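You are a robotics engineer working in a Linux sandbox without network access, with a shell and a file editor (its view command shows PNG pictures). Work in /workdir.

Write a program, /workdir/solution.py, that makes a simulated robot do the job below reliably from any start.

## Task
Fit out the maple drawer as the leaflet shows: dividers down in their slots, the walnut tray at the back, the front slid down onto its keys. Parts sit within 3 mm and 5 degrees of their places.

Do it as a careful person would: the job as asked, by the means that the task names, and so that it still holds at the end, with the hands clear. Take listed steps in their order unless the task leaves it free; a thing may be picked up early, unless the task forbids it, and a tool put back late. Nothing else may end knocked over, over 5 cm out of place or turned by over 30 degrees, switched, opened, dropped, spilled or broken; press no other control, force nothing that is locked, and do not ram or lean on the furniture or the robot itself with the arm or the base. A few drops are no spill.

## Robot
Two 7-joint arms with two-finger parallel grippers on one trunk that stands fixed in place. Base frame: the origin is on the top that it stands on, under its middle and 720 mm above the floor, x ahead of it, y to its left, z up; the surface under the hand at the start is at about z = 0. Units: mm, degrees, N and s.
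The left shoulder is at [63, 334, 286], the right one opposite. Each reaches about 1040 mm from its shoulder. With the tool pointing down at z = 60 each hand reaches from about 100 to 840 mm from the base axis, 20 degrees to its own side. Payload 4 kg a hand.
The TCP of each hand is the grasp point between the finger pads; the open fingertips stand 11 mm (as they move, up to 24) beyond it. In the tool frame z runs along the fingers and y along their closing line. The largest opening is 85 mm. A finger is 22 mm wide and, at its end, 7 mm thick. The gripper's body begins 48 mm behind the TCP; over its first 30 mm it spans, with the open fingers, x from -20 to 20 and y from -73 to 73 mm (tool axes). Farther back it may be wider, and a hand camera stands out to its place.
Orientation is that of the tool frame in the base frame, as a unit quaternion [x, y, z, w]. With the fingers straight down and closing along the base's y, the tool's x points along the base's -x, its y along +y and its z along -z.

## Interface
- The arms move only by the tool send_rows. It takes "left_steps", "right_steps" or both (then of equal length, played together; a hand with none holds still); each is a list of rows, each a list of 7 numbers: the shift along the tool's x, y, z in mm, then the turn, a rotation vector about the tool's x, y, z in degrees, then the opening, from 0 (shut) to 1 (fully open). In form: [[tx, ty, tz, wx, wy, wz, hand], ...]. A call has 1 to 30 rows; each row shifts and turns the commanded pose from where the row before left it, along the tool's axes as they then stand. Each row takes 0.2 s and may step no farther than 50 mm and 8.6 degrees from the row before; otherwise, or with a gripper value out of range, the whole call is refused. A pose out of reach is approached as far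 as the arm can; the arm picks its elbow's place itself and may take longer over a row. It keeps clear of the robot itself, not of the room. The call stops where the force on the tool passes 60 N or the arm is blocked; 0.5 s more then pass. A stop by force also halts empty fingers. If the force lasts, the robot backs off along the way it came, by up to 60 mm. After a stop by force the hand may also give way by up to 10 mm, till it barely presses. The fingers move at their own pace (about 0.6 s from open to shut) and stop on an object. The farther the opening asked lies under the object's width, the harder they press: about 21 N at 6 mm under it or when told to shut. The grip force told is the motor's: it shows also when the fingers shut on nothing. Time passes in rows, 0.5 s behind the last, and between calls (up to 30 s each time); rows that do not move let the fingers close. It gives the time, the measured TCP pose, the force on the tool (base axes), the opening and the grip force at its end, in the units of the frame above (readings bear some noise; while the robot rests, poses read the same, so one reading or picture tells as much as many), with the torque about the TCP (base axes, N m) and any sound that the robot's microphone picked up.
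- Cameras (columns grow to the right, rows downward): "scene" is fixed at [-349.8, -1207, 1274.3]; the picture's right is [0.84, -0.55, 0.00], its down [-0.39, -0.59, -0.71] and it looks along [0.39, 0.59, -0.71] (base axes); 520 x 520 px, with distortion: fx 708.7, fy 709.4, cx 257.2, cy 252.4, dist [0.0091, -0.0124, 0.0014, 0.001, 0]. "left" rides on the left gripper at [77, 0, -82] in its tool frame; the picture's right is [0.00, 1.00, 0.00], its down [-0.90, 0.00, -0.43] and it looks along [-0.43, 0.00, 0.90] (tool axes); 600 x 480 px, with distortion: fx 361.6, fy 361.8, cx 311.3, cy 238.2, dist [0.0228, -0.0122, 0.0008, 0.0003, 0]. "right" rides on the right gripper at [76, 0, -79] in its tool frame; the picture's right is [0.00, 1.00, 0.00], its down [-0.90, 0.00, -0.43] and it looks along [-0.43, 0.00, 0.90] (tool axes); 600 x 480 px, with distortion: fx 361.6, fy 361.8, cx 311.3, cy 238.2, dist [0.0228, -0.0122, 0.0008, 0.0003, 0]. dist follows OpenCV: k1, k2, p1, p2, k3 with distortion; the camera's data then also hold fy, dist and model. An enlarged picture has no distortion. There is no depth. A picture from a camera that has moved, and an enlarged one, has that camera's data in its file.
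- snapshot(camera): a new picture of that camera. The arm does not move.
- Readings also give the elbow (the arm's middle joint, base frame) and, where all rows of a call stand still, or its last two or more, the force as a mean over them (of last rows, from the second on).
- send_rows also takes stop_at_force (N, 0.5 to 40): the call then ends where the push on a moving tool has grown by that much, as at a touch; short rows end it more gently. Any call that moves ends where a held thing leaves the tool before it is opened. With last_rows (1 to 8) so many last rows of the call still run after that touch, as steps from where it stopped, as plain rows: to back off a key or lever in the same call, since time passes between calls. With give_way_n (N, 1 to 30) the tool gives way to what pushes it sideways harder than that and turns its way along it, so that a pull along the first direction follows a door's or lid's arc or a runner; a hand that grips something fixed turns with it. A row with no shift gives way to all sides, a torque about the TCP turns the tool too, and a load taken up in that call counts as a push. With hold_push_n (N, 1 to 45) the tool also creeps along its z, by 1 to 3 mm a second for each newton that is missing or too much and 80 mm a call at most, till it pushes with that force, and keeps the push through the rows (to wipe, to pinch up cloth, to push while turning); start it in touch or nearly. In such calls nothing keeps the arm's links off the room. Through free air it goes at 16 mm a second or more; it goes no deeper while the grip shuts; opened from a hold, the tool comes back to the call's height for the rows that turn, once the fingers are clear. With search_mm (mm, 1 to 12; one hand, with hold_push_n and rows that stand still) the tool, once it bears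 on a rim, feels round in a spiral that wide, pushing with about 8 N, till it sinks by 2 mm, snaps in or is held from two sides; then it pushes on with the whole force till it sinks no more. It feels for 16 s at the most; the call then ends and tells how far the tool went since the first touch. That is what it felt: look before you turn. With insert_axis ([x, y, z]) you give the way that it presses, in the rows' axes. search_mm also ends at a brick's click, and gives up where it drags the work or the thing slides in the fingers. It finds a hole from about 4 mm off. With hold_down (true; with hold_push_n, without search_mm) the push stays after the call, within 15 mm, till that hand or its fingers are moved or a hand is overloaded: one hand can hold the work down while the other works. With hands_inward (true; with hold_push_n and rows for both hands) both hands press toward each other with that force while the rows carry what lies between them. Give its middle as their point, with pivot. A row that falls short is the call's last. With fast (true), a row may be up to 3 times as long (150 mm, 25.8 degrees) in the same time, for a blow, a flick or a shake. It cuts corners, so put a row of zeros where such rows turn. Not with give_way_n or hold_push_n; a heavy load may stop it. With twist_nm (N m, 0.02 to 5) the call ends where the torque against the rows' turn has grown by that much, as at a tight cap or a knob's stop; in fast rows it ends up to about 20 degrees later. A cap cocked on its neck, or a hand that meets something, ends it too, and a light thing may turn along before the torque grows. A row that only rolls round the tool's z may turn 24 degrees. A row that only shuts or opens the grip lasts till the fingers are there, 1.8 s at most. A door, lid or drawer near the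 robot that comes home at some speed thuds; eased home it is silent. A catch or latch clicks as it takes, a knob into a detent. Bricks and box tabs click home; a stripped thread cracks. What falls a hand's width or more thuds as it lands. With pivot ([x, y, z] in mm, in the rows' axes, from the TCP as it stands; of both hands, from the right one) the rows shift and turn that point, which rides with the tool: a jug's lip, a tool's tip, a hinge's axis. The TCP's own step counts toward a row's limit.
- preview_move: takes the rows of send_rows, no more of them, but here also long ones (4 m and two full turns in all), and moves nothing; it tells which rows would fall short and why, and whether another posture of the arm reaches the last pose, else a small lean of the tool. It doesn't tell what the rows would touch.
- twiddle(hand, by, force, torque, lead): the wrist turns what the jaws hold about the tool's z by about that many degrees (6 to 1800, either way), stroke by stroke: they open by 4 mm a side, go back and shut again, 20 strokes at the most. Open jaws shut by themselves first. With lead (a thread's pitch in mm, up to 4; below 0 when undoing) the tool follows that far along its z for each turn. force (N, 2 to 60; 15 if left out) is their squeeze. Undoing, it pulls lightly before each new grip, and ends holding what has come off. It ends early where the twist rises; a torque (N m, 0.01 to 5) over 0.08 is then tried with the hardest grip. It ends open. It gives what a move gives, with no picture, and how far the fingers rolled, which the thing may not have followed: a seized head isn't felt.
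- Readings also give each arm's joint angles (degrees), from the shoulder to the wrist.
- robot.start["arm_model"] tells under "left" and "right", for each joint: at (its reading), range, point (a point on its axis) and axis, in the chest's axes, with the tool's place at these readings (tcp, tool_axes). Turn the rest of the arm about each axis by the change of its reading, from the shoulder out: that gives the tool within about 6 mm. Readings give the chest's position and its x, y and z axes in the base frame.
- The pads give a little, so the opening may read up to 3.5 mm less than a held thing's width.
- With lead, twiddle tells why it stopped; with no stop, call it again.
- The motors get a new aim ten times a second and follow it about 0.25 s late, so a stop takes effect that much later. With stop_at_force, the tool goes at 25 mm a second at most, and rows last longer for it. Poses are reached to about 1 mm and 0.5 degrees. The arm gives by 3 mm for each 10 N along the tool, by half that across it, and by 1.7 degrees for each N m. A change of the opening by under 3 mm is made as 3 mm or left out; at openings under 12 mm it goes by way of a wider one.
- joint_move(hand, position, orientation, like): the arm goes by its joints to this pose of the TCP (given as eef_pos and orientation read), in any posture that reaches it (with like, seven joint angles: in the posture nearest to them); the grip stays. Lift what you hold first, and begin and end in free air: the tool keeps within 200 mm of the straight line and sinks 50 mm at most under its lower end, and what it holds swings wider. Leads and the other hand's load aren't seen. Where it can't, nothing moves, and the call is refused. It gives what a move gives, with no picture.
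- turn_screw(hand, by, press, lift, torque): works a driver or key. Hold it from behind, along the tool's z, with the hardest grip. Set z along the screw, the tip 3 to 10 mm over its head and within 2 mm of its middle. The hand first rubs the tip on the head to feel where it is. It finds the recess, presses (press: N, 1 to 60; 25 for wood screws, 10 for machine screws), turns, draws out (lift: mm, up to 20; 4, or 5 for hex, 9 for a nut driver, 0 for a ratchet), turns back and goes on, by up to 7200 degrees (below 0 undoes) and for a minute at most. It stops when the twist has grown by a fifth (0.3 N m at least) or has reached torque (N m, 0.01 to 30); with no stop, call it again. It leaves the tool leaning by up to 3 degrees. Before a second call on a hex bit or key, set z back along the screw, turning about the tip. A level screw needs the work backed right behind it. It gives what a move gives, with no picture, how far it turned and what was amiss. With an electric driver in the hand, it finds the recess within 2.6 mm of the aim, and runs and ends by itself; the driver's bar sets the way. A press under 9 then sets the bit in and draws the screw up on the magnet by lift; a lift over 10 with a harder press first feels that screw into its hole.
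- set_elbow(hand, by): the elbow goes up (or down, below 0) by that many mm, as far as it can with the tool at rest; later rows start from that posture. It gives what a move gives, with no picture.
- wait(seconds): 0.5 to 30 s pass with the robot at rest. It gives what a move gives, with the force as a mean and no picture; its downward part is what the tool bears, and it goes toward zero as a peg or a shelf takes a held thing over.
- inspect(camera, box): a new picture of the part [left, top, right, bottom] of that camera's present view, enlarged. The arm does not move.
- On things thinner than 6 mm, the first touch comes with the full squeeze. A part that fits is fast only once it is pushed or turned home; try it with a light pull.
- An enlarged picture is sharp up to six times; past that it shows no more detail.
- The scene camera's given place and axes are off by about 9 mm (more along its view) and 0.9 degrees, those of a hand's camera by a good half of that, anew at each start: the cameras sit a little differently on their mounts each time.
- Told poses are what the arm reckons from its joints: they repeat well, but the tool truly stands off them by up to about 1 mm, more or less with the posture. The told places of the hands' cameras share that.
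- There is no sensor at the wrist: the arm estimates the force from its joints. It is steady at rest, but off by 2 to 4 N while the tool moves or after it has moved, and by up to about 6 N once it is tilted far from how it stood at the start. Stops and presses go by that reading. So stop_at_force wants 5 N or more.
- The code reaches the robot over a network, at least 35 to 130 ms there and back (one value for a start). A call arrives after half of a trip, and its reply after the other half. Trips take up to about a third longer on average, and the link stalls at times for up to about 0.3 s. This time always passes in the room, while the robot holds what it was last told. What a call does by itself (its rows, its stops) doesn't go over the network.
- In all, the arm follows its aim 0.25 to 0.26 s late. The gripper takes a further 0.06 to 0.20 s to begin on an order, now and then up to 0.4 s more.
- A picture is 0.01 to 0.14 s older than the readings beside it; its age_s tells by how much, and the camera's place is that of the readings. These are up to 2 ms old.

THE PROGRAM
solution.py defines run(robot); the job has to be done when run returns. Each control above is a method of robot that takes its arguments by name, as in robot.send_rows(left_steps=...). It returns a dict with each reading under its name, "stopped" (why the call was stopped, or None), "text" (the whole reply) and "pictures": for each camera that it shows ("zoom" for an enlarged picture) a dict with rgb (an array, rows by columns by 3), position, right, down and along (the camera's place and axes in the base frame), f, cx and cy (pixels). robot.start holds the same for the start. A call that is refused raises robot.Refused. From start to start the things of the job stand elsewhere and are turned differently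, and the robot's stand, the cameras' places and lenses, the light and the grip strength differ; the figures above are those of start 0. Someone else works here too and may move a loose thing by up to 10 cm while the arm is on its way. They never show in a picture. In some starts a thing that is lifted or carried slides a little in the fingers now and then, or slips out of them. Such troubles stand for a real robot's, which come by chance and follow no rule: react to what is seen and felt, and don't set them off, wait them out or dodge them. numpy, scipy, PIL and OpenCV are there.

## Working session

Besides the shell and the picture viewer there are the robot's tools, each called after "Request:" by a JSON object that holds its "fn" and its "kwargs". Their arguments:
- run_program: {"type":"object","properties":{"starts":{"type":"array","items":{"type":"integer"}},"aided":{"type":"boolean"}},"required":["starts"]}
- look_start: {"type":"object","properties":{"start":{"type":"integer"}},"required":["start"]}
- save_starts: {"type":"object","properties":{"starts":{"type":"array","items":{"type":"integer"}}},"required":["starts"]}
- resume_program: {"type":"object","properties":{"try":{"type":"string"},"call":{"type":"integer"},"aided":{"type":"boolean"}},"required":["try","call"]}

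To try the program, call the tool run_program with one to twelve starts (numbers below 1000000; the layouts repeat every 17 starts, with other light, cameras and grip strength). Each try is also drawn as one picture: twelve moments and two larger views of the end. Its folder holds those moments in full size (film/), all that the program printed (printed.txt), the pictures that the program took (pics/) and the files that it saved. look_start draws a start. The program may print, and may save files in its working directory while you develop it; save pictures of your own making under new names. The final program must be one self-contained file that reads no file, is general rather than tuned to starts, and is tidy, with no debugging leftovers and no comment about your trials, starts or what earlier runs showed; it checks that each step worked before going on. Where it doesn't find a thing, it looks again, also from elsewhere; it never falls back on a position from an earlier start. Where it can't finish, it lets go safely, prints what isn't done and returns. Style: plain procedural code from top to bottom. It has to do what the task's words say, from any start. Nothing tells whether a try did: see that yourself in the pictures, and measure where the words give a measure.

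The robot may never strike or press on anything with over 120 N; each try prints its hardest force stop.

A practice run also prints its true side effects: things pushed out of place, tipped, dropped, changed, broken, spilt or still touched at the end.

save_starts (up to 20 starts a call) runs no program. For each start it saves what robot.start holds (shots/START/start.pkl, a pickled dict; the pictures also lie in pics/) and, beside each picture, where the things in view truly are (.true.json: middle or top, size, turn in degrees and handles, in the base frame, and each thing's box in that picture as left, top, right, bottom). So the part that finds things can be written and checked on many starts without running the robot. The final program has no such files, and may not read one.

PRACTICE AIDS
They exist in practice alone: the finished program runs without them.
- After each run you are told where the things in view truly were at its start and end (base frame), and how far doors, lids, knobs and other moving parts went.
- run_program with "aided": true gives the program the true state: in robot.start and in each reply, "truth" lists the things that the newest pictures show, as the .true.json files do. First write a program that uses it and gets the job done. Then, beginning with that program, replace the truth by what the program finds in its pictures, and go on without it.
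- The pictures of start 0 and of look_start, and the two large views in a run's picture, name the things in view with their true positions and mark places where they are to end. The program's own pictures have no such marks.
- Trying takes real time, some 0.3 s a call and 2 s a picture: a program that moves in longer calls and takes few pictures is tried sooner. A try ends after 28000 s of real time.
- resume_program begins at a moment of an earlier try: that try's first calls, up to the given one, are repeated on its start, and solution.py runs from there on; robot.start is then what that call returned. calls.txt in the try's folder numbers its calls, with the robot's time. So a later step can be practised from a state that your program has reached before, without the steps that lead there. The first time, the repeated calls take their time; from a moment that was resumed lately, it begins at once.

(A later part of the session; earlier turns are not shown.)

View /workdir/runs/032_start310/film.png

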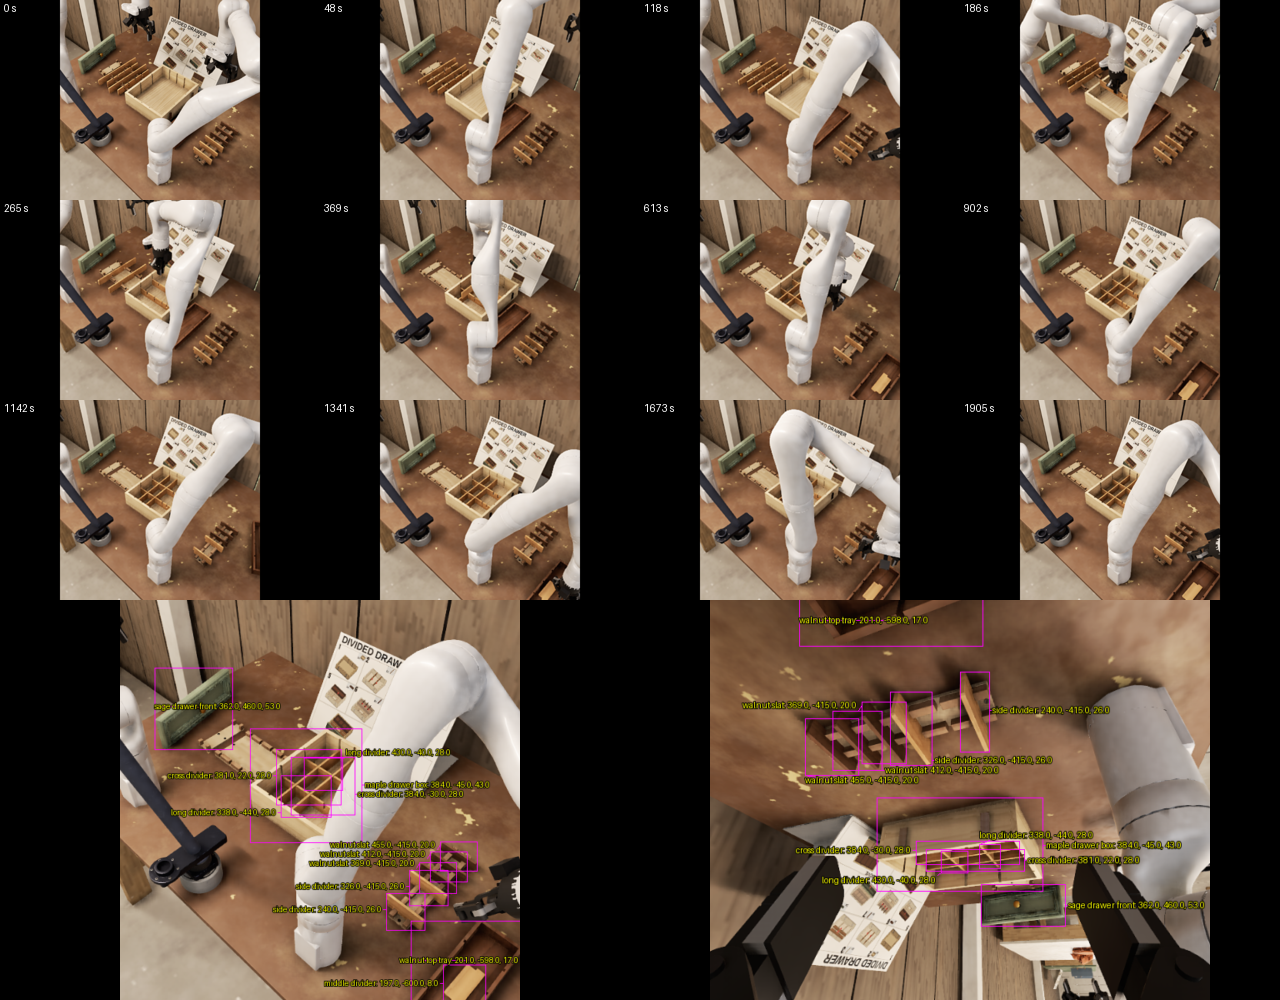

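```bash
cd /workdir; wc -l src/*.py; cat src/a_geometry.py src/b_vision.py
```

```text
  176 src/a_geometry.py
  337 src/b_vision.py
  261 src/c_motion.py
  237 src/d_finding.py
  337 src/e_taking.py
  299 src/f_job.py
 1647 total
"""Fit out the maple drawer: dividers, tray, slats and front. Units: mm, degrees, N.

Poses are 4 x 4 matrices in the base frame. Every part has its origin in the middle
of its top and its x along its length; the keys of the box are on its -y side.
"""
from itertools import product
from types import SimpleNamespace

import cv2
import numpy as np
from numpy.linalg import inv, norm
from scipy import fft
from scipy.optimize import least_squares
from scipy.spatial.transform import Rotation


# ---------------------------------------------------------------- poses

def frame(turn, place):
    pose = np.eye(4)
    pose[:3, :3] = turn
    pose[:3, 3] = place
    return pose


def shift(x=0.0, y=0.0, z=0.0, rx=0.0, ry=0.0, rz=0.0):
    """The pose made of a shift and a rotation vector."""
    return frame(Rotation.from_rotvec([rx, ry, rz], degrees=True).as_matrix(), [x, y, z])


def numbers(pose):
    """The shift and the rotation vector of a pose."""
    return np.r_[pose[:3, 3], Rotation.from_matrix(pose[:3, :3]).as_rotvec(degrees=True)]


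def carry(pose, points):
    return np.asarray(points, float) @ pose[:3, :3].T + pose[:3, 3]


def wrap(angle):
    return (angle + 180) % 360 - 180


def yaw_of(pose):
    return np.degrees(np.arctan2(-pose[0, 1], pose[1, 1]))


def level(pose, z=None):
    """The same place and heading, without any tilt."""
    return shift(pose[0, 3], pose[1, 3], pose[2, 3] if z is None else z, rz=yaw_of(pose))


HALF_TURN = shift(rz=180)
DOWN = shift(ry=180)
MOUNT = shift(76.8, 0, -81, ry=-25.5) @ shift(rz=90)


def both_ways(pose):
    return [pose, pose @ HALF_TURN]


# ---------------------------------------------------------------- the parts of the kit

def make_shape(lines, blocks, step, size=None):
    """A shape is points along its edges, their directions, the blocks that it fills and its size."""
    points, ways = [], []
    for start, end in np.array(lines, float):
        count = max(2, round(norm(end - start) / step))
        points.append(start + np.outer((np.arange(count) + 0.5) / count, end - start))
        ways.append(np.tile((end - start) / norm(end - start), (count, 1)))
    return SimpleNamespace(points=np.vstack(points), ways=np.vstack(ways), blocks=np.array(blocks, float),
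                           size=np.array(size, float))


def corners_of(blocks):
    return np.array([corner for block in blocks for corner in product(*np.transpose(block))], float)


def block_shape(blocks, step):
    """The twelve edges of each block."""
    lines = [(corners[a], corners[a + bit]) for corners in corners_of(blocks).reshape(-1, 8, 3)
             for bit in (1, 2, 4) for a in range(8) if not a & bit]
    return make_shape(lines, blocks, step)


def stretches(half, cuts, margin):
    """What is left of -half..half between the 7 mm wide cuts."""
    ends = [-half + margin] + [c + s * (3.5 + margin) for c in cuts for s in (-1, 1)] + [half - margin]
    return list(zip(ends[::2], ends[1::2]))


def tub_shape(length, width, height, wall, floor, slots_x, slots_y):
    """An open box with upright slots in its walls."""
    lines, blocks = [], []
    for along, across, slots, order in ((length / 2, width / 2, slots_x, [0, 1, 2]),
                                        (width / 2, length / 2, slots_y, [1, 0, 2])):
        for side in (-1, 1):
            outer, inner, low = side * across, side * (across - wall), floor - height
            found = [((2 - along, outer, z), (along - 2, outer, z)) for z in (0, -height)]
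            for a, b in stretches(along - wall, slots, 1.5):
                found += [((a, inner, z), (b, inner, z)) for z in (0, low)]
            for edge in [c + s for c in slots for s in (-3.5, 3.5)]:
                found += [((edge, inner, -2), (edge, inner, low + 3)), ((edge, inner, 0), (edge, inner + 4 * side, 0))]
            lines += [np.array(line)[:, order] for line in found]
            blocks.append(np.sort(np.array([(-along, inner, -height), (along, outer, 0)])[:, order], 0))
    blocks.append(((-length / 2, -width / 2, -height), (length / 2, width / 2, floor - height)))
    return make_shape(lines, blocks, 6, (length, width, height))


def plate_shape(length, height, notches_up=(), notches_down=(), tabs=()):
    """A 6 mm board with chamfered corners, notches, and tabs at the ends named."""
    half, lines = length / 2, []
    feet = [end * (half - 6.5 * (end in tabs)) for end in (-1, 1)]
    for y in (-3, 3):
        lines += [((a, y, 0), (b, y, 0)) for a, b in stretches(half, notches_up, 2.5)]
        lines += [((a, y, -height), (b, y, -height))
                  for a, b in stretches(half - 6 * bool(tabs), notches_down, 3)]
        for cuts, top in ((notches_up, -2), (notches_down, -20)):
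            lines += [((c + s, y, top), (c + s, y, top - 17)) for c in cuts for s in (-3.5, 3.5)]
        for x, foot in zip((-half, half), feet):
            lines += [((x, y, -2), (x, y, 1 - height / 2)), ((foot, y, -1 - height / 2), (foot, y, 2 - height))]
        lines += [((end * (half - 6), y, -20), (end * (half - 2), y, -20)) for end in tabs]
    for x, inward in [(-half, 2), (half, -2)] + [(c + 3.5 * s, 2 * s) for c in notches_up for s in (-1, 1)]:
        lines += [((x, -2, -2), (x, 2, -2)), ((x + inward, -2, 0), (x + inward, 2, 0))]
    blocks = [((feet[0], -3, -height), (feet[1], 3, 0))] + [((-half, -3, -20), (half, 3, 0))] * bool(tabs)
    return make_shape(lines, blocks, 3 if tabs else 4, (length, 6, height))


def front_shape():
    """The drawer front: the bevel, the frame and the knob are on its -y side, the grooves in its back."""
    lines = [((-153, y, z), (153, y, z)) for y in (-8, 8) for z in (0, -105)]
    lines += [((x, y, -2), (x, y, -103)) for x in (-155, 155) for y in (-8, 8)]
    lines += [((x, -6, 0), (x, 6, 0)) for x in (-155, 155)]
    for inset, y in ((4, -12), (13, -14.5), (18, -14.5)):
        lines += [((inset - 153, y, z), (153 - inset, y, z)) for z in (-inset, inset - 105)]
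        lines += [((x, y, -2 - inset), (x, y, inset - 103)) for x in (inset - 155, 155 - inset)]
    lines += [((c + s, 8, -37), (c + s, 8, -101)) for c in (-90, 90) for s in (-4.8, 4.8)]
    rim = [(11 * np.cos(a), -30, 11 * np.sin(a) - 52.5) for a in np.radians(range(0, 361, 30))]
    blocks = [((-155, -8, -105), (155, 8, 0)), ((-151, -12, -101), (151, 0, -4)), ((-8, -32, -60), (8, -12, -45))]
    return make_shape(lines + list(zip(rim, rim[1:])), blocks, 6, (310, 16, 105))


def group_shape(members):
    """Several shapes as one; members are (shape, pose) without any turn."""
    return SimpleNamespace(points=np.vstack([s.points + p[:3, 3] for s, p in members]),
                           ways=np.vstack([s.ways for s, p in members]),
                           blocks=np.vstack([s.blocks + p[:3, 3] for s, p in members]))


SHAPES = {
    'box': tub_shape(300, 250, 85, 12, 8, (-46, 46), (-40, 12, 64)),
    'tray': tub_shape(273, 104, 33, 8, 5, (-65.8, 0, 65.8), ()),
    'long': plate_shape(233, 40, notches_up=(-70, -40, 12, 64)),
    'cross': plate_shape(283, 40, notches_down=(-46, 46)),
    'middle': plate_shape(98, 40, tabs=(-1, 1)),
    'side': plate_shape(98, 40, tabs=(-1,)),
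    'slat': plate_shape(95, 28),
    'front': front_shape(),
}
FRONT_SEAT = shift(0, -133.5, 21)
TRAY_SEAT = shift(0, 59.8, -4)


def rack(kinds, pitch, half_width, half_length, more=()):
    """What a rack holds and the blocks that it fills, about the middle of the dividers' tops."""
    slots = pitch * (np.arange(len(kinds)) - (len(kinds) - 1) / 2)
    rails = [((x, a, -40), (x + 12, b, -26)) for x in (-half_width, half_width - 12)
             for a, b in stretches(half_length, slots, 0)]
    base = ((-half_width, -half_length, -46), (half_width, half_length, -40))
    return SimpleNamespace(members=[(kind, shift(0, y, SHAPES[kind].size[2] - 40)) for kind, y in zip(kinds, slots)],
                           blocks=np.array([base, *rails, *more], float))


POSTS = [((x, y, -40), (x + 12, y + 9, -24)) for x in (-68, 56) for y in (117, 149)]
STAND = [((-68, 117, -46), (68, 158, -40))] + POSTS
RACKS = [rack(['long', 'cross'] * 2, 45, 65, 90, STAND), rack(['side', 'middle', 'side'] + ['slat'] * 3, 43, 25, 129)]


# ---------------------------------------------------------------- seeing

def make_view(picture):
    """A picture without distortion, with the told pose of the hand that took it."""
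    lens = np.array([[picture['f'], 0, picture['cx']],
                     [0, picture.get('fy', picture['f']), picture['cy']], [0, 0, 1]])
    image = np.sqrt(picture['rgb'].astype(np.float32) + 8)
    if picture.get('dist') is not None:
        maps = cv2.initUndistortRectifyMap(lens, np.array(picture['dist'], float), None, lens,
                                           image.shape[1::-1], cv2.CV_32FC1)
        image = cv2.remap(image, *maps, cv2.INTER_CUBIC, borderMode=cv2.BORDER_REPLICATE)
    axes = Rotation.from_matrix(np.stack([picture[k] for k in ('right', 'down', 'along')], 1))
    eye = frame(axes.as_matrix(), picture['position'])
    return SimpleNamespace(image=image, lens=lens, eye=eye, hand=eye @ inv(MOUNT), blockers=[],
                           field=edge_field(image, 0.8))


def edge_field(image, blur):
    """For each pixel, how clear an edge it lies on, times (cos, sin) of twice its direction."""
    image = cv2.GaussianBlur(image, (0, 0), blur)
    gx, gy = cv2.Sobel(image, cv2.CV_32F, 1, 0), cv2.Sobel(image, cv2.CV_32F, 0, 1)
    field = np.dstack([(gx * gx - gy * gy).sum(2), (2 * gx * gy).sum(2)])
    power = norm(field, axis=2)
    floor = 6 * np.median(power[power > 0]) + 0.5 * cv2.GaussianBlur(power, (0, 0), 2.5)
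    return field / (power + floor)[..., None]


def pixels(view, seen):
    """Where points, given in the camera's frame, lie in its picture."""
    depth = np.maximum(seen[..., 2:], 1)
    return seen[..., :2] / depth * view.lens.diagonal()[:2] + view.lens[:2, 2]


def behind(blocks, eye, points):
    """Which points the blocks hide from the eye; all in the blocks' frame."""
    ray = eye - points
    ray[np.abs(ray) < 1e-9] = 1e-9
    low = (blocks[:, None, 0] + 0.2 - points) / ray
    high = (blocks[:, None, 1] - 0.2 - points) / ray
    enter, leave = np.minimum(low, high).max(2), np.maximum(low, high).min(2)
    return ((leave > np.maximum(enter, 0)) & (enter < 1)).any(0)


def in_sight(view, shape, pose, others):
    """The shape's edge points and directions that the view can show."""
    seen = carry(inv(view.eye) @ pose, shape.points)
    spot = pixels(view, seen)
    good = (seen[:, 2] > 20) & (spot > 6).all(1) & (spot < np.array(view.image.shape[1::-1]) - 7).all(1)
    for blocks, place in [(shape.blocks, pose)] + view.blockers + list(others):
        good &= ~behind(blocks, (inv(place) @ view.eye)[:3, 3], carry(inv(place) @ pose, shape.points))
    slant = norm(np.cross(seen, shape.ways @ (inv(view.eye) @ pose)[:3, :3].T), axis=1) / norm(seen, axis=1)
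    good &= slant > 0.2
    return shape.points[good], shape.ways[good]


def projected(view, poses, points, ways):
    """Pixels of edge points for each of several poses, and the edges' unit normals there."""
    poses = (inv(view.eye) @ poses).astype(np.float32)
    turns = poses[:, :3, :3].transpose(0, 2, 1)
    seen = points.astype(np.float32) @ turns + poses[:, None, :3, 3]
    way = ways.astype(np.float32) @ turns
    run = way[..., :2] * seen[..., 2:] - seen[..., :2] * way[..., 2:]
    run /= np.sqrt((run * run).sum(2, keepdims=True)) + 1e-6
    return pixels(view, seen), run[..., ::-1] * np.float32([-1, 1])


def agreement(sights, poses):
    """For each pose, how well the edge points in sight lie on edges of the pictures (up to 1)."""
    total, count = np.zeros(len(poses)), 0
    for view, points, ways in sights:
        if len(points):
            spot, normal = projected(view, poses, points, ways)
            field = cv2.remap(view.field, spot.astype(np.float32), None, cv2.INTER_LINEAR)
            nx, ny = normal[..., 0], normal[..., 1]
            total += (field[..., 0] * (nx * nx - ny * ny) + field[..., 1] * 2 * nx * ny).sum(1)
            count += len(points)
    return total / (count + 5)


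def settle(views, shape, pose, spread, others=(), tries=600):
    """The best of many poses within about the spread (six numbers) of a guess, and its score."""
    chance = np.random.default_rng(0)
    best, width, score = np.zeros((1, 6)), np.array(spread, float), 0.0
    for _ in range(5):
        sights = [(view, *in_sight(view, shape, pose @ shift(*best[0]), others)) for view in views]
        thin = 1 + sum(len(sight[1]) for sight in sights) // 400
        sights = [(view, points[::thin], ways[::thin]) for view, points, ways in sights]
        steps = np.vstack([best, best[chance.integers(len(best), size=tries)]
                           + chance.uniform(-1, 1, (tries, 6)) * width])
        poses = np.tile(np.eye(4), (len(steps), 1, 1))
        poses[:, :3, :3] = Rotation.from_rotvec(steps[:, 3:], degrees=True).as_matrix()
        poses[:, :3, 3] = steps[:, :3]
        scores = agreement(sights, pose @ poses)
        best, score = steps[np.argsort(-scores)[:8]], scores.max()
        width *= 0.45
        tries = max(200, tries // 2)
    return pose @ shift(*best[0]), score


def nearest_edges(view, spot, normal, reach):
    """How far along each normal the clearest edge within reach lies, and whether there is one."""
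    steps = np.arange(-reach - 1.5, reach + 1.6, 0.5)
    line = spot[:, None] + steps[:, None] * normal[:, None]
    along = (normal[:, ::-1] * [1, -1])[:, None]
    profile = sum(cv2.remap(view.image, (line + k * along).astype(np.float32), None, cv2.INTER_CUBIC)
                  for k in (-2, -1, 0, 1, 2)) / 5
    slope = norm(profile[:, 2:] - profile[:, :-2], axis=2)
    left, middle, right = slope[:, :-2], slope[:, 1:-1], slope[:, 2:]
    steps = steps[2:-2]
    peaks = middle * (middle >= left) * (middle > right) * np.exp(-(steps / reach) ** 2)
    pick = np.arange(len(spot)), peaks.argmax(1)
    bend = np.minimum(left[pick] - 2 * middle[pick] + right[pick], -1e-6)
    return steps[pick[1]] + 0.25 * (left - right)[pick] / bend, peaks[pick] > 0.2


def refine(views, shape, pose, doubt, others=(), guess=None):
    """Lay the shape's edges on those of the pictures. doubt says how far the pose may leave the guess."""
    guess = pose if guess is None else guess
    weight = 1 / np.maximum(doubt, 1e-3) ** 2
    nudges = np.array([np.eye(4)] + [shift(*row) for row in 0.2 * np.eye(6)])
    for reach in (3, 2, 1.5, 1.5):
        slopes, misses = [np.zeros((0, 6))], [np.zeros(0)]
        for view in views:
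            points, ways = in_sight(view, shape, pose, others)
            if len(points):
                spot, normal = projected(view, pose @ nudges, points, ways)
                zoom = max(1.0, view.lens[0, 0] / 700)
                miss, found = nearest_edges(view, spot[0], normal[0], reach * zoom)
                slopes.append(((spot[1:] - spot[0]) * normal[0]).sum(2).T[found] / 0.2 / zoom)
                misses.append(miss[found] / zoom)
        slope, miss = np.vstack(slopes), np.concatenate(misses)
        step, away = np.zeros(6), numbers(inv(guess) @ pose)
        for _ in range(6):
            trust = 1 / (0.4 ** 2 + (miss - slope @ step) ** 2 * (3 / reach) ** 2)
            step = np.linalg.solve((slope.T * trust) @ slope + np.diag(weight),
                                   (slope.T * trust) @ miss - weight * away)
        pose = pose @ shift(*step)
    return pose


def score_of(views, shape, pose, others=()):
    return agreement([(view, *in_sight(view, shape, pose, others)) for view in views], pose[None])[0]


def share_shown(views, shape, pose, others=()):
    return np.mean([len(in_sight(view, shape, pose, others)[0]) for view in views]) / len(shape.points)


def evidence(views, shape, pose, others):
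    """How many edge points speak for a pose, less those that speak against it."""
    sights = [(view, *in_sight(view, shape, pose, others)) for view in views]
    return (agreement(sights, pose[None])[0] - 0.2) * sum(len(sight[1]) for sight in sights)


def candidates(views, shape, height, count):
    """Level poses at which the outline of the shape's top shows best, anywhere in the pictures."""
    cell, size = 2.5, 400
    eye, look = views[0].eye[:3, 3], views[0].eye[:3, :3] @ [0, -0.15, 1]
    corner = (eye + look * (height - eye[2]) / look[2])[:2] - cell * size / 2
    plane = np.array([[cell, 0, corner[0]], [0, cell, corner[1]], [0, 0, height], [0, 0, 1]])
    flags, field = cv2.INTER_LINEAR | cv2.WARP_INVERSE_MAP, 0
    for view in views:
        warp = view.lens @ (inv(view.eye) @ plane)[:3]
        flat = cv2.warpPerspective(cv2.GaussianBlur(view.image, (0, 0), 0.6), warp, (size, size), flags=flags)
        keep = cv2.erode(cv2.warpPerspective(view.keep, warp, (size, size), flags=flags), np.ones((3, 3)))
        field += edge_field(flat, 0.7) * (keep & cv2.erode(np.uint8(flat[..., 0] > 0), np.ones((7, 7))))[..., None]
    spectrum = fft.fft2(field[..., 0] + np.complex64(1j) * field[..., 1])
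    top = (shape.points[:, 2] > -13) & (shape.ways[:, 2] == 0)
    points = (shape.points[top, 0] + 1j * shape.points[top, 1]) / cell
    normals = -(shape.ways[top, 0] + 1j * shape.ways[top, 1]) ** 2
    best, heading = np.zeros((size, size), np.float32), np.zeros((size, size))
    for yaw in np.arange(0, 180, 1.5):
        turn = np.exp(1j * np.radians(yaw))
        spots = np.round(points * turn)
        stamp = np.zeros((size, size), np.complex64)
        np.add.at(stamp, (spots.imag.astype(int), spots.real.astype(int)), normals * turn ** 2)
        score = fft.ifft2(spectrum * fft.fft2(stamp).conj()).real
        heading[score > best] = yaw
        best = np.maximum(best, score)
    rows, columns = np.nonzero(best == cv2.dilate(best, np.ones((5, 5))))
    order = np.argsort(-best[rows, columns])[:count]
    return [shift(*(corner + cell * np.array([columns[k], rows[k]])), height, rz=heading[rows[k], columns[k]])
            for k in order]


def clearance(points, others):
    """The least distance of the points from the blocks; below zero inside one."""
    least = 99.0
    for blocks, place in others:
        local = carry(inv(place), points)
        out = np.maximum(blocks[:, None, 0] - local, local - blocks[:, None, 1])
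        least = min(least, (norm(np.maximum(out, 0), axis=2) + np.minimum(out.max(2), 0)).min())
    return least


def without_known(view, others):
    """The view with the fingers and the edges of known things wiped out."""
    keep = np.ones(view.image.shape[:2], np.uint8)
    for blocks, place in others:
        points, _ = in_sight(view, block_shape(blocks, 1.5), place, others)
        keep[tuple(np.round(pixels(view, carry(inv(view.eye) @ place, points))).astype(int).T[::-1])] = 0
    for corners in carry(inv(view.eye) @ view.hand, corners_of(view.blockers[0][0][2:])).reshape(-1, 8, 3):
        cv2.fillConvexPoly(keep, cv2.convexHull(pixels(view, corners).astype(np.int32)), 0)
    keep = cv2.erode(keep, np.ones((3, 3)))
    return SimpleNamespace(**{**vars(view), 'field': view.field * keep[..., None], 'keep': keep})


def locate(view, shape, height, others=(), spread=(5, 5, 1, 0, 0, 1.5), count=10):
    """Look for an upright thing all over a picture, where nothing else stands: its best pose and score."""
    free = [pose for pose in candidates([without_known(view, others)], shape, height, 5 * count)
            if clearance(carry(pose, shape.points), others) > -2 and abs(pose[1, 3]) < 700]
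    found = [settle([view], shape, pose @ turn, spread, others, 300)
             for pose in free[:count] for turn in (np.eye(4), HALF_TURN)]
    return max(found + [(np.eye(4), 0.0)], key=lambda entry: entry[1])


def edges_in_space(views, spot, count):
    """Straight edges near a spot that the views agree on, as pairs of ends, the best first."""
    heights, shares = np.arange(0, 150, 2.0), np.linspace(0.05, 0.95, 7, dtype=np.float32)[:, None]
    found = []
    for view in views:
        eye = view.eye[:3, 3]
        for ends in cv2.createLineSegmentDetector().detect(np.uint8(15 * view.image.mean(2)))[0].reshape(-1, 2, 2):
            rays = np.c_[ends, [1, 1]] @ inv(view.lens).T @ view.eye[:3, :3].T
            trace = np.clip(ends[0] + shares * (ends[1] - ends[0]), 0, np.array(view.keep.shape[::-1]) - 1).astype(int)
            known = view.keep[trace[:, 1], trace[:, 0]].mean() < 0.5
            if known or norm(ends[1] - ends[0]) < 18 or rays[:, 2].max() > -0.3:
                continue
            places = eye + rays[:, None] * ((heights - eye[2]) / rays[:, 2:])[..., None]
            if norm(places.mean((0, 1))[:2] - spot[:2]) > 240:
                continue
            total = 0
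            for other in views:
                if other is not view:
                    first, last = pixels(other, carry(inv(other.eye), places)).astype(np.float32)
                    run = (last - first[:, None]).reshape(-1, 1, 2)
                    field = cv2.remap(other.field, np.repeat(first, len(last), 0)[:, None] + shares * run,
                                      None, cv2.INTER_LINEAR).mean(1)
                    dx, dy = run[:, 0].T
                    total += (field[:, 0] * (dy * dy - dx * dx) - field[:, 1] * 2 * dx * dy) / (dx * dx + dy * dy + 1)
            low, high = divmod(total.argmax(), len(heights))
            found.append((total.max() * norm(ends[1] - ends[0]) ** 0.3, places[0, low], places[1, high]))
    edges = []
    for _, start, end in sorted(found, key=lambda entry: -entry[0]):
        if len(edges) < count and all(norm(np.cross([start - a, end - a], b - a), axis=1).max() > 1.5 * norm(b - a)
                                      for a, b in edges):
            edges.append((start, end))
    return edges


def flips(shape):
    """The four ways in which a part fills the same space."""
    middle = shift(z=-shape.size[2] / 2)
    return [middle @ turn @ inv(middle) for turn in (np.eye(4), HALF_TURN, DOWN, DOWN @ HALF_TURN)]


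def without_paper(view):
    """The view with the leaflet wiped out: what is pale, and stands behind the work."""
    rows, columns = np.indices(view.keep.shape)
    rays = np.dstack([columns, rows, np.ones_like(rows)]) @ inv(view.lens).T @ view.eye[:3, :3].T
    far = view.eye[0, 3] + rays[..., 0] * view.eye[2, 3] / np.maximum(-rays[..., 2], 0.01) > 500
    pale = np.uint8(far & (view.image[..., 0] < 1.17 * view.image[..., 2]) & (view.image[..., 2] > 5))
    keep = view.keep & (1 - cv2.dilate(cv2.morphologyEx(pale, cv2.MORPH_OPEN, np.ones((3, 3))), np.ones((9, 9))))
    return SimpleNamespace(**{**vars(view), 'field': view.field * keep[..., None], 'keep': keep})


def flat_guesses(views, shape):
    """Poses of a part that lies on its broad side, on the table or on the rails of a rack."""
    length, width, height = shape.size
    if width > height:
        return [candidates(views, shape, height + z, 30) for z in (0, 20)]
    face = block_shape([((-length / 2, -height / 2, -20), (length / 2, height / 2, 0))], 4)
    return [[pose @ shift(0, -height / 2, -width / 2, rx=90) for pose in candidates(views, face, width + z, 30)]
            for z in (0, 20)]


def edge_guesses(views, hull, spot, possible):
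    """Poses of a block that has one of its long edges on an edge in space, the best first."""
    length, width, _ = np.ptp(hull.blocks[0], axis=0)
    sights = [(view, hull.points, hull.ways) for view in views]
    rolls = np.array([shift(rx=roll) @ shift(y=side * width / 2) for roll in range(0, 360, 3) for side in (-1, 1)])
    guesses = []
    for start, end in edges_in_space(views, spot, 40):
        way = (end - start) / norm(end - start)
        line = frame(Rotation.align_vectors([way], [[1, 0, 0]])[0].as_matrix(), (start + end) / 2)
        play = abs(length - norm(end - start)) / 2
        poses = np.vstack([line @ shift(x) @ rolls for x in np.linspace(-play, play, 3 + min(8, int(play / 4)))])
        scores = agreement(sights, poses)
        for k in np.argsort(-scores)[:12]:
            if possible(poses[k], hull, -5):
                guesses.append((scores[k], poses[k]))
                break
    return [pose for _, pose in sorted(guesses, key=lambda entry: -entry[0])]


def locate_anyhow(views, shape, spot, last, others, solids, shunned):
    """Look for a part that may lie in any way: flat, as it was last, or along any edge. Gives its pose and score."""
    length, width, height = shape.size
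    is_front = shape is SHAPES['front']
    bare = [without_known(view, others) for view in views]
    if not is_front:
        bare = [without_paper(view) for view in bare]
    hull = block_shape([((-length / 2, -width / 2, -height), (length / 2, width / 2, 0))], length / 11)

    def possible(pose, body, least, most=np.inf):
        return (least < clearance(carry(pose, body.points), solids) < most
                and all(norm(carry(pose, [0, 0, -height / 2]) - middle) > 20 for middle in shunned))

    def best_of(poses, ways, spread, count):
        poses = [settle(bare, shape, pose @ flip, spread, others, 400)[0]
                 for pose in poses for flip in flips(shape)[:ways]]
        poses = [pose for pose in poses if possible(pose, shape, -3.5, 6)]
        return sorted(poses, key=lambda pose: -evidence(bare, shape, pose, others))[:count]

    poses = [last] + edge_guesses(bare, hull, spot, possible)[:10]
    for flat in flat_guesses(bare, shape):
        poses += [pose for pose in flat if possible(pose, hull, -3, 6)][:3]
    poses = best_of(poses, 1 + is_front, (8, 2, 2, 4, 1.5, 1.5), 3)
    poses = best_of(poses, 4, (5, 4, 2, 20, 0.7, 0.7), 2)
    poses = best_of(poses, 4, (height / 10, 1, height / 10, 3, 0.5, 0.5), 1)
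    if not poses:
        return np.eye(4), 0.0
    pose = refine(views, shape, poses[0], (2, 2, 2, 3, 2, 2), others)
    pose = max((pose @ flip for flip in flips(shape)),
               key=lambda pose: evidence(bare, shape, pose, others) * (1 + 0.015 * np.sum(pose[:3, :3] * last[:3, :3])))
    return pose, score_of(bare, shape, pose, others)


def at_rest(shape, pose):
    """A board that shows nearly flat on the table lies quite flat on it."""
    if carry(pose, shape.points)[:, 2].max() > 11:
        return pose
    middle = carry(pose, [0, 0, -shape.size[2] / 2])
    flat = shift(*middle[:2], 3, rz=np.degrees(np.arctan2(pose[1, 0], pose[0, 0]))) @ shift(rx=90 * np.sign(pose[2, 1]))
    return flat @ shift(z=shape.size[2] / 2)
```

```bash
cd /workdir; cat src/c_motion.py src/d_finding.py
```

```text
# ---------------------------------------------------------------- moving

def tip(opening):
    """How far the fingertips stand beyond the TCP."""
    return 24.7 - (opening - 10.7) ** 2 / 405


def gripper_outline(opening):
    """Points on the outside of the gripper, its camera and the wrist, in the tool's frame."""
    half, end = opening / 2, tip(opening)
    edge = np.array([(11, half, end), (11, half + 7, end), (11, half + 7, end - 5.5), (11, half + 13.5, end - 6.5),
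                     (11, half + 13.5, end - 37.5), (14, half + 29, end - 43), (14, half + 30.5, end - 47),
                     (14, 62 + half / 4, -63), (38, 45, -110), (45, 45, -220)])
    edge = np.vstack([np.linspace(a, b, 2 + int(min(8, norm(b - a) / 4))) for a, b in zip(edge, edge[1:])])
    points = [edge * [x, y, 1] for x in (-1, -0.5, 0, 0.5, 1) for y in (-1, 1)]
    camera = [(x, y, -60) for x in np.linspace(50, 100, 6) for y in np.linspace(-45, 45, 10)]
    return np.vstack(points + [camera])


def gripper_blocks(opening):
    """The blocks that the gripper and the wrist fill, in the tool's frame; the camera's is the last."""
    half, end = opening / 2, tip(opening)
    blocks = [((-38, -45, -160), (38, 45, -48)), ((-48, -48, -330), (48, 48, -160))]
    for reach, inner, outer, back, ahead in ((11.5, half - 0.8, half + 14, end - 39, end + 1),
                                             (16, half - 1, half + 36, end - 64, end - 37),
                                             (20, 0, 65 + half / 4, -85, end - 62)):
        blocks += [((-reach, inner, back), (reach, outer, ahead)), ((-reach, -outer, back), (reach, -inner, ahead))]
    return np.array(blocks + [((38, -45, -130), (100, 45, -60))], float)


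def new_hand(name, side):
    """A hand's pose is the one last commanded; mount is how its camera really sits."""
    return SimpleNamespace(name=name, side=side, shoulder=np.array([60.0, side * 330, 286]), parent=None,
                           pose=np.eye(4), opening=85, mount=np.eye(4), offsets=[np.zeros(6)], parked=False)


def place_of(thing):
    """A thing's pose is given in the frame of its parent: the hand or the part that bears it, if any."""
    return thing.pose if thing.parent is None else place_of(thing.parent) @ thing.pose


def put(thing, place):
    thing.pose = place if thing.parent is None else inv(place_of(thing.parent)) @ place


def obstacles(job, *but):
    return [(t.shape.blocks, place_of(t)) for t in job.things if not t.lost and all(t is not b for b in but)]


def load_of(job, hand):
    """The corners of what a hand carries, in the tool's frame."""
    return [corner for t in job.things if t.parent is hand for corner in carry(t.pose, corners_of(t.shape.blocks))]


def outline_of(job, hand):
    return np.vstack(load_of(job, hand) + [gripper_outline(hand.opening)])


def told(job, hand, name):
    return job.reply[f'{hand.name}_{name}']


def told_pose(job, hand):
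    return frame(Rotation.from_quat(told(job, hand, 'orientation')).as_matrix(), told(job, hand, 'eef_pos'))


def measured(job, hand):
    """The hand's last reading, less the steady offset between readings and the camera's told place."""
    pose, offset = told_pose(job, hand), np.mean(hand.offsets[-6:], 0)
    return frame(shift(0, 0, 0, *offset[3:])[:3, :3] @ pose[:3, :3], pose[:3, 3] + offset[:3])


def between(start, end, step=48.0):
    """Poses on the straight way from start to end, a row apart, without the start."""
    spin = numbers(inv(start) @ end)[3:]
    way = end[:3, 3] - start[:3, 3]
    count = int(max(1, np.ceil(norm(way) / step), np.ceil(norm(spin) / 8.4)))
    return [frame(start[:3, :3] @ shift(0, 0, 0, *(spin * k / count))[:3, :3], start[:3, 3] + way * k / count)
            for k in range(1, count + 1)]


def follow(job, hand, poses, step=48.0, **options):
    """Send the hand through the poses. Tells whether it went all the way."""
    poses = [pose for a, b in zip([hand.pose] + poses, poses) for pose in between(a, b, step)]
    hand.parked = False
    for first in range(0, len(poses), 30):
        chain = [hand.pose] + poses[first:first + 30]
        rows = [[*map(float, numbers(inv(a) @ b)), hand.opening / 85] for a, b in zip(chain, chain[1:])]
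        job.reply = job.robot.send_rows(**{hand.name + '_steps': rows}, **options)
        hand.pose = chain[-1]
        if job.reply['stopped'] or 'out of reach' in job.reply['text']:
            log('STOP', (job.reply['stopped'] or '')[:75], [l[:150] for l in job.reply['text'].split('\n') if 'reach' in l or 'meet' in l]) #dev
            hand.pose = measured(job, hand)
            return False
    return True


def move(job, hand, target, step=48.0, rest=0, **options):
    return follow(job, hand, [target] * (1 + rest), step, **options)


def set_fingers(job, hand, opening):
    hand.opening = opening
    move(job, hand, hand.pose, rest=1)


def bearing(hand, spot):
    way = spot - hand.shoulder
    return np.degrees(np.arctan2(way[1], way[0]))


def posture(hand, pose):
    """The arm at this pose with its elbow up: wrist from shoulder, joint angles, wrist bend and turn."""
    wrist = pose[:3, 3] - 309.5 * pose[:3, 2] - hand.shoulder
    span = min(max(norm(wrist), 120), 734)
    swing = np.arctan2(wrist[1], wrist[0])
    upper = np.arctan2(norm(wrist[:2]), wrist[2]) - np.arccos((421 ** 2 + span ** 2 - 314 ** 2) / (842 * span))
    elbow = np.arccos((span ** 2 - 421 ** 2 - 314 ** 2) / (842 * 314))
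    tool = Rotation.from_euler('ZY', [swing, upper + elbow]).as_matrix().T @ pose[:3, :3]
    roll, turn = np.arctan2(tool[1, 2], tool[0, 2]), np.arctan2(-tool[2, 1], tool[2, 0])
    bend = np.arctan2(norm(tool[:2, 2]), tool[2, 2])
    joints = np.degrees([-hand.side * swing, upper, 0, elbow, hand.side * roll, bend, hand.side * turn])
    return SimpleNamespace(wrist=wrist, joints=joints, bend=joints[5], turn=abs(joints[6]))


def strain(hand, pose):
    """Zero where the arm is at ease; grows as the pose nears or passes the ends of its joints."""
    arm = posture(hand, pose)
    excess = [256 - norm(arm.wrist), norm(arm.wrist) - 715, 150 - norm(arm.wrist[:2]), 140 - arm.wrist[2] - 286,
              2 * (arm.bend - 110), 12 * (arm.bend - 116), 15 - arm.bend, (arm.turn - 145) / 4, 3 * (arm.turn - 166),
              3 * (170 - norm(pose[:2, 3] - hand.other.shoulder[:2]))]
    return sum(value for value in excess if value > 0)


def easiest(hand, poses):
    return min(poses, key=lambda pose: strain(hand, pose) + posture(hand, pose).turn / 100)


def within_reach(hand, pose):
    """The pose, moved level toward the shoulder or away from it as far as the arm needs."""
    wrist, out = posture(hand, pose).wrist, (pose[:3, 3] - hand.shoulder)[:2]
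    out = out / norm(out)
    ahead = wrist[:2] @ out
    near, far = np.sqrt(np.maximum(np.array([266, 718]) ** 2 - wrist @ wrist + ahead ** 2, 160 ** 2))
    return shift(*(out * (np.clip(ahead, near, far) - ahead))) @ pose


def heading(pose):
    """How far a hand is turned about the upright, whatever its lean."""
    return np.degrees(np.arctan2(-pose[1, 0] - pose[0, 1], pose[1, 1] - pose[0, 0]))


def route(job, hand, target, spin, power):
    """Poses to the target: up, across above all things, and down. A high power rights the hand on the way."""
    start, load = hand.pose, load_of(job, hand)
    standing = [t for t in job.things if not t.lost and t.parent is not hand and t.parent is not hand.other]
    tops = [carry(place_of(t), corners_of(t.shape.blocks))[:, 2].max() for t in standing]
    safe = max(tops + [85 if load else 135]) + 15
    points = outline_of(job, hand)
    ends = [shift(z=max(0, safe - carry(pose, points)[:, 2].min())) @ pose for pose in (start, target)]
    leans = [numbers(shift(rz=-heading(pose)) @ pose @ DOWN)[3:] for pose in ends]
    way = ends[1][:3, 3] - ends[0][:3, 3]
    count = max(norm(way) / (30 if load else 45), np.hypot(spin, power * norm(leans[1] - leans[0])) / 7.5)
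    poses = []
    for part in np.linspace(0, 1, int(count) + 2):
        lean = leans[0] * (1 - part) ** power + leans[1] * part ** power
        pose = shift(*(ends[0][:3, 3] + way * part), rz=heading(start) + spin * part) @ shift(0, 0, 0, *lean) @ DOWN
        placed = carry(pose, points)
        pose[2, 3] += max(0, safe - placed[:, 2].min())
        if load and np.ptp(load, axis=0).max() > 200 and abs(spin) + norm(way) > 60:
            pose[0, 3] = np.clip(pose[0, 3], 290, 400)
        poses.append(within_reach(hand, pose))
    return [within_reach(hand, ends[0])] + poses + [within_reach(hand, ends[1]), target]


def unwind(job, hand):
    """Bring the elbow back up and the shoulder back round if they have drifted. Tells whether it set about it."""
    drift = told(job, hand, 'joint angles') - posture(hand, hand.pose).joints
    if np.abs(drift[[0, 2]]).max() < 45 or job.reply['stopped']:
        return False
    # A move by the joints may swing and sink, so it is made high above all things.
    rise = 245 - carry(hand.pose, outline_of(job, hand))[:, 2].min()
    if rise <= 0 or move(job, hand, within_reach(hand, shift(z=rise) @ hand.pose), rest=1):
        try:
            job.reply = job.robot.joint_move(hand=hand.name, position=told(job, hand, 'eef_pos'),
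                                             orientation=told(job, hand, 'orientation'),
                                             like=posture(hand, hand.pose).joints.tolist())
        except job.robot.Refused:
            return True
        log('unwind', round(rise), told(job, hand, 'joint angles'), numbers(inv(hand.pose) @ measured(job, hand)), job.reply['stopped']) #dev
        hand.pose = measured(job, hand)
    return not job.reply['stopped']


def toil(job, hand, poses):
    """What a route costs the arm. The wrist's last joint can't turn on past its end."""
    turns = [told(job, hand, 'joint angles')[6]] + [posture(hand, pose).joints[6] for pose in poses]
    wound = np.abs(np.unwrap(turns, period=360)[len(turns) // 2:]).max()
    return len(poses) + sum(strain(hand, pose) for pose in poses) + 2 * max(0, wound - 175)


def travel(job, hand, target):
    """Go to a pose by the way that suits the wrist best. Tells whether the hand got there."""
    for _ in range(2):
        spin = wrap(heading(target) - heading(hand.pose))
        routes = [route(job, hand, target, turn, power)
                  for turn in (spin, spin - np.copysign(360, spin)) for power in (1, 3)]
        arrived = follow(job, hand, min(routes, key=lambda poses: toil(job, hand, poses)) + [target] * 2)
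        log('travel', hand.name, target[:3, 3].round(), round(heading(target)), arrived, told(job, hand, 'joint angles')) #dev
        if not unwind(job, hand):
            return arrived and not job.reply['stopped']
        if arrived:
            return move(job, hand, target, rest=2)
    return False


def tool_pose(x, y, z, yaw, pitch=0.0):
    """Fingers down; at yaw 180 the camera is on the far side of the hand."""
    return shift(x, y, z, rz=yaw) @ DOWN @ shift(ry=pitch)


def view_pose(spot, yaw, distance, pitch=0.0):
    """The hand's pose that has the spot a little above the middle of its picture."""
    pose = tool_pose(0, 0, 0, yaw, pitch)
    pose[:3, 3] = spot - carry(pose @ MOUNT, distance * np.array([0, -0.15, 0.99]))
    return pose


def park(job, hand):
    """Take a hand to the side, from where its camera sees aslant what is carried over the box."""
    if not hand.parked:
        box, y = job.box.pose, hand.side * 570
        poses = [tool_pose(x, y, 290, np.degrees(np.arctan2(box[1, 3] - y, box[0, 3] - x)), -32)
                 for x in range(200, 501, 50)]
        costs = [abs((heading(pose) - yaw_of(box)) % 90 - 45) + 3 * strain(hand, pose) for pose in poses]
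        if not load_of(job, hand):
            hand.opening = 85
        travel(job, hand, poses[np.argmin(costs)])
        hand.parked = True


def look(job, hand, spot=None, span=0):
    """A view from the hand's camera where it stands; if a spot is given, of so many mm about it."""
    if spot is None:
        view = make_view(job.robot.snapshot(camera=hand.name)['pictures'][hand.name])
    else:
        seen = carry(inv(hand.pose @ MOUNT), spot)
        size = np.array([1, 0.8]) * np.clip(360 * span / seen[2], 110, 600)
        corner = np.clip(360 * seen[:2] / seen[2] + [300, 240] - size / 2, 0, [600, 480] - size)
        box = np.r_[corner, corner + size].astype(int).tolist()
        view = make_view(job.robot.inspect(camera=hand.name, box=box)['pictures']['zoom'])
    reading = told_pose(job, hand)
    hand.offsets.append(np.r_[view.hand[:3, 3] - reading[:3, 3], numbers(view.hand @ inv(reading))[3:]])
    hand.pose = view.hand
    view.blockers = [(gripper_blocks(told(job, hand, 'opening'))[:-1], hand.pose),
                     (gripper_blocks(told(job, hand.other, 'opening')), hand.other.pose)]
    view.told, view.eye = view.eye, view.eye @ hand.mount
    note(view, hand) #dev
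    return view


# ---------------------------------------------------------------- finding the things

GOOD_SCORE = 0.42
TABLE = (np.array([[(-900, -1500, -90), (1500, 1500, 0)]], float), np.eye(4))
LEAFLET = (np.array([[(x, -380, 0), (800, 350, z)] for x, z in ((580, 80), (615, 170), (655, 270))], float), np.eye(4))
TRUNK = (np.array([[(-200, -170, 0), (130, 170, 400)]], float), np.eye(4))
TABLE_SPOTS = [np.array([x, y, 40.0]) for y in range(-500, 501, 200) for x in (250, 450)]


def new_thing(job, kind, pose, lost=False):
    """A thing is tumbled once it was found lying over, and plain if the last search showed it beyond doubt."""
    thing = SimpleNamespace(kind=kind, shape=SHAPES[kind], pose=pose, parent=None,
                            lost=lost, seated=False, tumbled=False, plain=False)
    job.things.append(thing)
    return thing


def first_of(job, kind):
    return next(t for t in job.things if t.kind == kind)


def middle_of(thing):
    return carry(place_of(thing), [0, 0, -thing.shape.size[2] / 2])


def free_hand(job, spot):
    """The empty hand on the side of the spot, with the other one out of its way."""
    hand = min(job.hands, key=lambda hand: (bool(load_of(job, hand)), -hand.side * spot[1]))
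    park(job, hand.other)
    hand.opening = 85
    return hand


def survey(job, hand, x, y):
    travel(job, hand, tool_pose(x, y, 490, 180))
    return look(job, hand)


def look_around(job, hand, spot, distance):
    """Views of a spot from four sides."""
    views = []
    for turn, pitches in ((90, (0, -15)), (0, (0, -10)), (0, (30, 20, -25)), (-90, (0, -15))):
        poses = [view_pose(spot, bearing(hand, spot) + 180 + hand.side * turn, distance, pitch) for pitch in pitches]
        travel(job, hand, within_reach(hand, min(poses, key=lambda pose: strain(hand, pose))))
        views.append(look(job, hand))
    return views


def refit(job, views, thing, spread, doubt):
    """Fit a thing anew near where it is taken to be, and give the score. A poor fit changes nothing."""
    guess, others = place_of(thing), obstacles(job, thing)
    pose, score = settle(views, thing.shape, guess, spread, others, 600 + 60 * int(max(spread)))
    pose = refine(views, thing.shape, pose, doubt, others, guess)
    log('refit', thing.kind, round(score, 2), numbers(inv(guess) @ pose)) #dev
    show(views[-1], [(thing.shape, pose, others)], thing.kind) #dev
    if score > GOOD_SCORE - 0.07:
        put(thing, pose)
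    return score


def in_view(job, views, thing):
    return share_shown(views, thing.shape, place_of(thing), obstacles(job, thing)) > 0.15


def see_tray(job, views, tray):
    """Fit the seated tray anew. It can slide to and fro in the box, but has next to no play along its length."""
    tray.pose = shift(0, tray.pose[1, 3], TRAY_SEAT[2, 3], rz=180 * (tray.pose[0, 0] < 0))
    spread, doubt = (1, 5, 0.5, 0, 0, 0.5), (0.7, 5, 0.5, 0.1, 0.1, 0.5)
    near = refit(job, views, tray, spread, doubt)
    slid, far = settle(views, tray.shape, place_of(tray), (1, 70, 0.5, 0, 0, 0.5), obstacles(job, tray), 4000)
    if far > max(near, GOOD_SCORE) + 0.05:
        log('tray slid', near, far, numbers(inv(place_of(tray)) @ slid)) #dev
        put(tray, slid)
        refit(job, views, tray, spread, doubt)
    tray.pose[0, 3] = np.clip(tray.pose[0, 3], -1.6, 1.6)


def score_needed(job, thing):
    """A large part that is lost may lie on the box and hide much of it."""
    covered = thing is job.box and any(t.lost and t.kind in ('tray', 'front') for t in job.things)
    return GOOD_SCORE - 0.15 * covered


def still_there(job, views, thing):
    """Follow a thing that may have been pushed along the table; it is lost if its place shows empty."""
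    if not thing.lost and in_view(job, views, thing):
        score = refit(job, views, thing, (12, 12, 0.5, 0, 0, 2), (9, 9, 0.5, 0.1, 0.1, 2))
        thing.lost = score < score_needed(job, thing)
    return not thing.lost


def calibrate(job, hand, view):
    """Find the box, and from its looks from several sides how the camera really sits on the hand."""
    shape = SHAPES['box']
    corners = corners_of([((-150, -125, -40), (150, 125, 0))])
    box, score = locate(view, shape, 85, spread=(6, 6, 12, 0, 0, 1.5))
    log('box', score, numbers(box)) #dev
    if score < GOOD_SCORE:
        return False
    box, sights = level(box, 85), []
    views = look_around(job, hand, box[:3, 3], 340)
    for view in views:
        pose, _ = settle([view], shape, box, (20, 20, 14, 1, 1, 2), tries=3000)
        pose, _ = settle([view], shape, pose, (4, 4, 6, 1.5, 1.5, 0.7))
        sights.append(inv(view.eye) @ refine([view], shape, pose, (20, 20, 20, 3, 3, 3)))

    def misfit(guess):
        mount, place = shift(*guess[:6]), box @ shift(*guess[6:])
        gaps = [(carry(view.told @ mount @ sight, corners) - carry(place, corners)).ravel() * 300 / sight[2, 3]
                for view, sight in zip(views, sights)]
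        return np.concatenate(gaps + [guess[:3] / 20, guess[3:6] / 2, guess[8:11] * [1.0, 4, 4]])

    result = least_squares(misfit, np.zeros(12))
    log('calib', hand.name, result.x, result.fun.std()) #dev
    if result.fun.std() > 0.6:
        return False
    hand.mount = shift(*result.x[:6])
    box = box @ shift(*result.x[6:])
    for view in views:
        view.eye = view.told @ hand.mount
    job.box.pose = max((box, box @ HALF_TURN), key=lambda pose: score_of(views, shape, pose))
    job.box.lost = False
    return True


def find_box(job, hand):
    """Find the box again after it was moved."""
    old = job.box.pose
    for dx, dy in ((0, 0), (0, 90), (0, -90), (-90, 0)):
        spot = old[:3, 3] + [dx, dy, 0]
        travel(job, hand, within_reach(hand, view_pose(spot, bearing(hand, spot) + 180, 480)))
        views = [look(job, hand)]
        carried = [(t.shape.blocks, place_of(t)) for t in job.things if t.parent is hand]
        pose, score = locate(views[0], job.box.shape, 85, carried)
        log('BOX again', score, numbers(inv(old) @ pose)) #dev
        if score > score_needed(job, job.box) - 0.07:
            job.box.pose, job.box.lost = pose if pose[:3, 0] @ old[:3, 0] > 0 else pose @ HALF_TURN, False
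            if still_there(job, views, job.box):
                return
    raise RuntimeError('the box is not to be seen')


def find_rack(job, hand, number, view):
    """Find a rack by the parts that stand in it, and take a closer look at it."""
    members = RACKS[number].members
    group = group_shape([(SHAPES[kind], place) for kind, place in members])
    others = obstacles(job)
    pose, score = locate(view, group, 46, others)
    log('rack', score, numbers(pose)) #dev
    if score < GOOD_SCORE - 0.07:
        return False
    views = []
    for turn in (90, -90):
        poses = [view_pose(pose[:3, 3], yaw_of(pose) + turn + aside, 320) for aside in (-60, -30, 0, 30, 60)]
        travel(job, hand, easiest(hand, poses))
        views.append(look(job, hand))
    pose, score = max((settle(views, group, way, (3, 3, 2, 0, 0, 1), others) for way in both_ways(pose)),
                      key=lambda entry: entry[1])
    if score < GOOD_SCORE:
        return False
    pose = refine(views, group, pose, (5, 5, 1, 0.1, 0.1, 1), others)
    log('rack', score, numbers(pose)) #dev
    for kind, place in members:
        new_thing(job, kind, pose @ place)
    job.racks.append((RACKS[number].blocks, pose))
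    return True


def tries_at(job, middle):
    """How often the hands have gone for the present part at this place."""
    return sum(norm(middle - other) < 8 for other in job.tried)


def keep_track(job, hand, views):
    """Follow the large things, which may have been pushed."""
    for thing in job.things:
        if thing.kind in ('box', 'tray', 'front') and thing.parent is None:
            still_there(job, views, thing)
        elif thing.kind == 'tray' and thing.seated and not job.box.lost and in_view(job, views, thing):
            see_tray(job, views, thing)
    if job.box.lost:
        find_box(job, hand)


def search(job, thing):
    """Look for a lost part around where it was last, then farther off. A doubtful find waits for more looks."""
    shunned = [middle for middle in job.tried if tries_at(job, middle) > 3 + 5 * thing.plain]
    last, shape, least = middle_of(thing) * [1, 1, 0] + [0, 0, 40], thing.shape, GOOD_SCORE - 0.06
    spots, finds = [last] + sorted(TABLE_SPOTS, key=lambda spot: norm(spot - last)), [(0, False, None)]
    for count in range(len(spots)):
        spot = spots.pop(0)
        hand = free_hand(job, spot)
        views = look_around(job, hand, spot, 330)
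        keep_track(job, hand, views)
        others = obstacles(job) + job.racks
        pose, score = locate_anyhow(views, shape, spot, thing.pose, others, others + [TABLE], shunned)
        log('SEARCH', thing.kind, score, numbers(pose)); searched(job, views, thing, spot, pose, score) #dev
        if score > least:
            # A doubtful find counts for less if it is largely hidden, or far from where the part was last.
            plain = score > GOOD_SCORE + 0.13
            clear = share_shown(views, shape, pose, others) / (0.85 * share_shown(views, shape, pose))
            rank = least + (score - least) * (1 if plain else min(1, clear ** 2)) - 0.01 * count
            there = carry(pose, [0, 0, -shape.size[2] / 2]) * [1, 1, 0] + [0, 0, 40]
            if norm(there - spot) < 110:
                finds.append((rank, plain, pose))
            elif rank > max(find[0] for find in finds):
                spots.insert(0, there)
                continue
        rank, plain, pose = max(finds, key=lambda find: find[0])
        if rank > GOOD_SCORE + 0.08 - 0.025 * count:
            thing.tumbled |= pose[2, 2] < 0.97
            righted = pose @ flips(shape)[2 * int(thing.kind in ('slat', 'tray') and pose[2, 2] < 0)]
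            thing.pose, thing.lost, thing.plain = at_rest(shape, righted), False, plain
            return
    raise RuntimeError(f'a {thing.kind} part is not to be seen')


def take_stock(job):
    """Each hand finds the box, and then the rack and the loose part on its side."""
    for hand, number, kind, height in zip(job.hands[::-1], (1, 0), ('tray', 'front'), (33, 107)):
        park(job, hand.other)
        if not any(calibrate(job, hand, survey(job, hand, x, hand.side * y))
                   for x, y in ((480, 90), (480, 0), (400, 0), (520, -80), (400, 180))):
            raise RuntimeError('the box is not to be seen')
        for x, y in ((490, 420), (490, 280), (420, 520), (400, 350), (520, 150)):
            view = survey(job, hand, x, hand.side * y)
            if find_rack(job, hand, number, view):
                break
        else:
            raise RuntimeError('a rack is not to be seen')
        pose, score = locate(view, SHAPES[kind], height, obstacles(job), (5, 5, 4, 0, 0, 1.5))
        log(kind, score, numbers(pose)) #dev
        thing = new_thing(job, kind, pose if score > GOOD_SCORE else job.racks[-1][1], lost=score <= GOOD_SCORE)
        if thing.lost or not still_there(job, look_around(job, hand, middle_of(thing), 330), thing):
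            search(job, thing)
```

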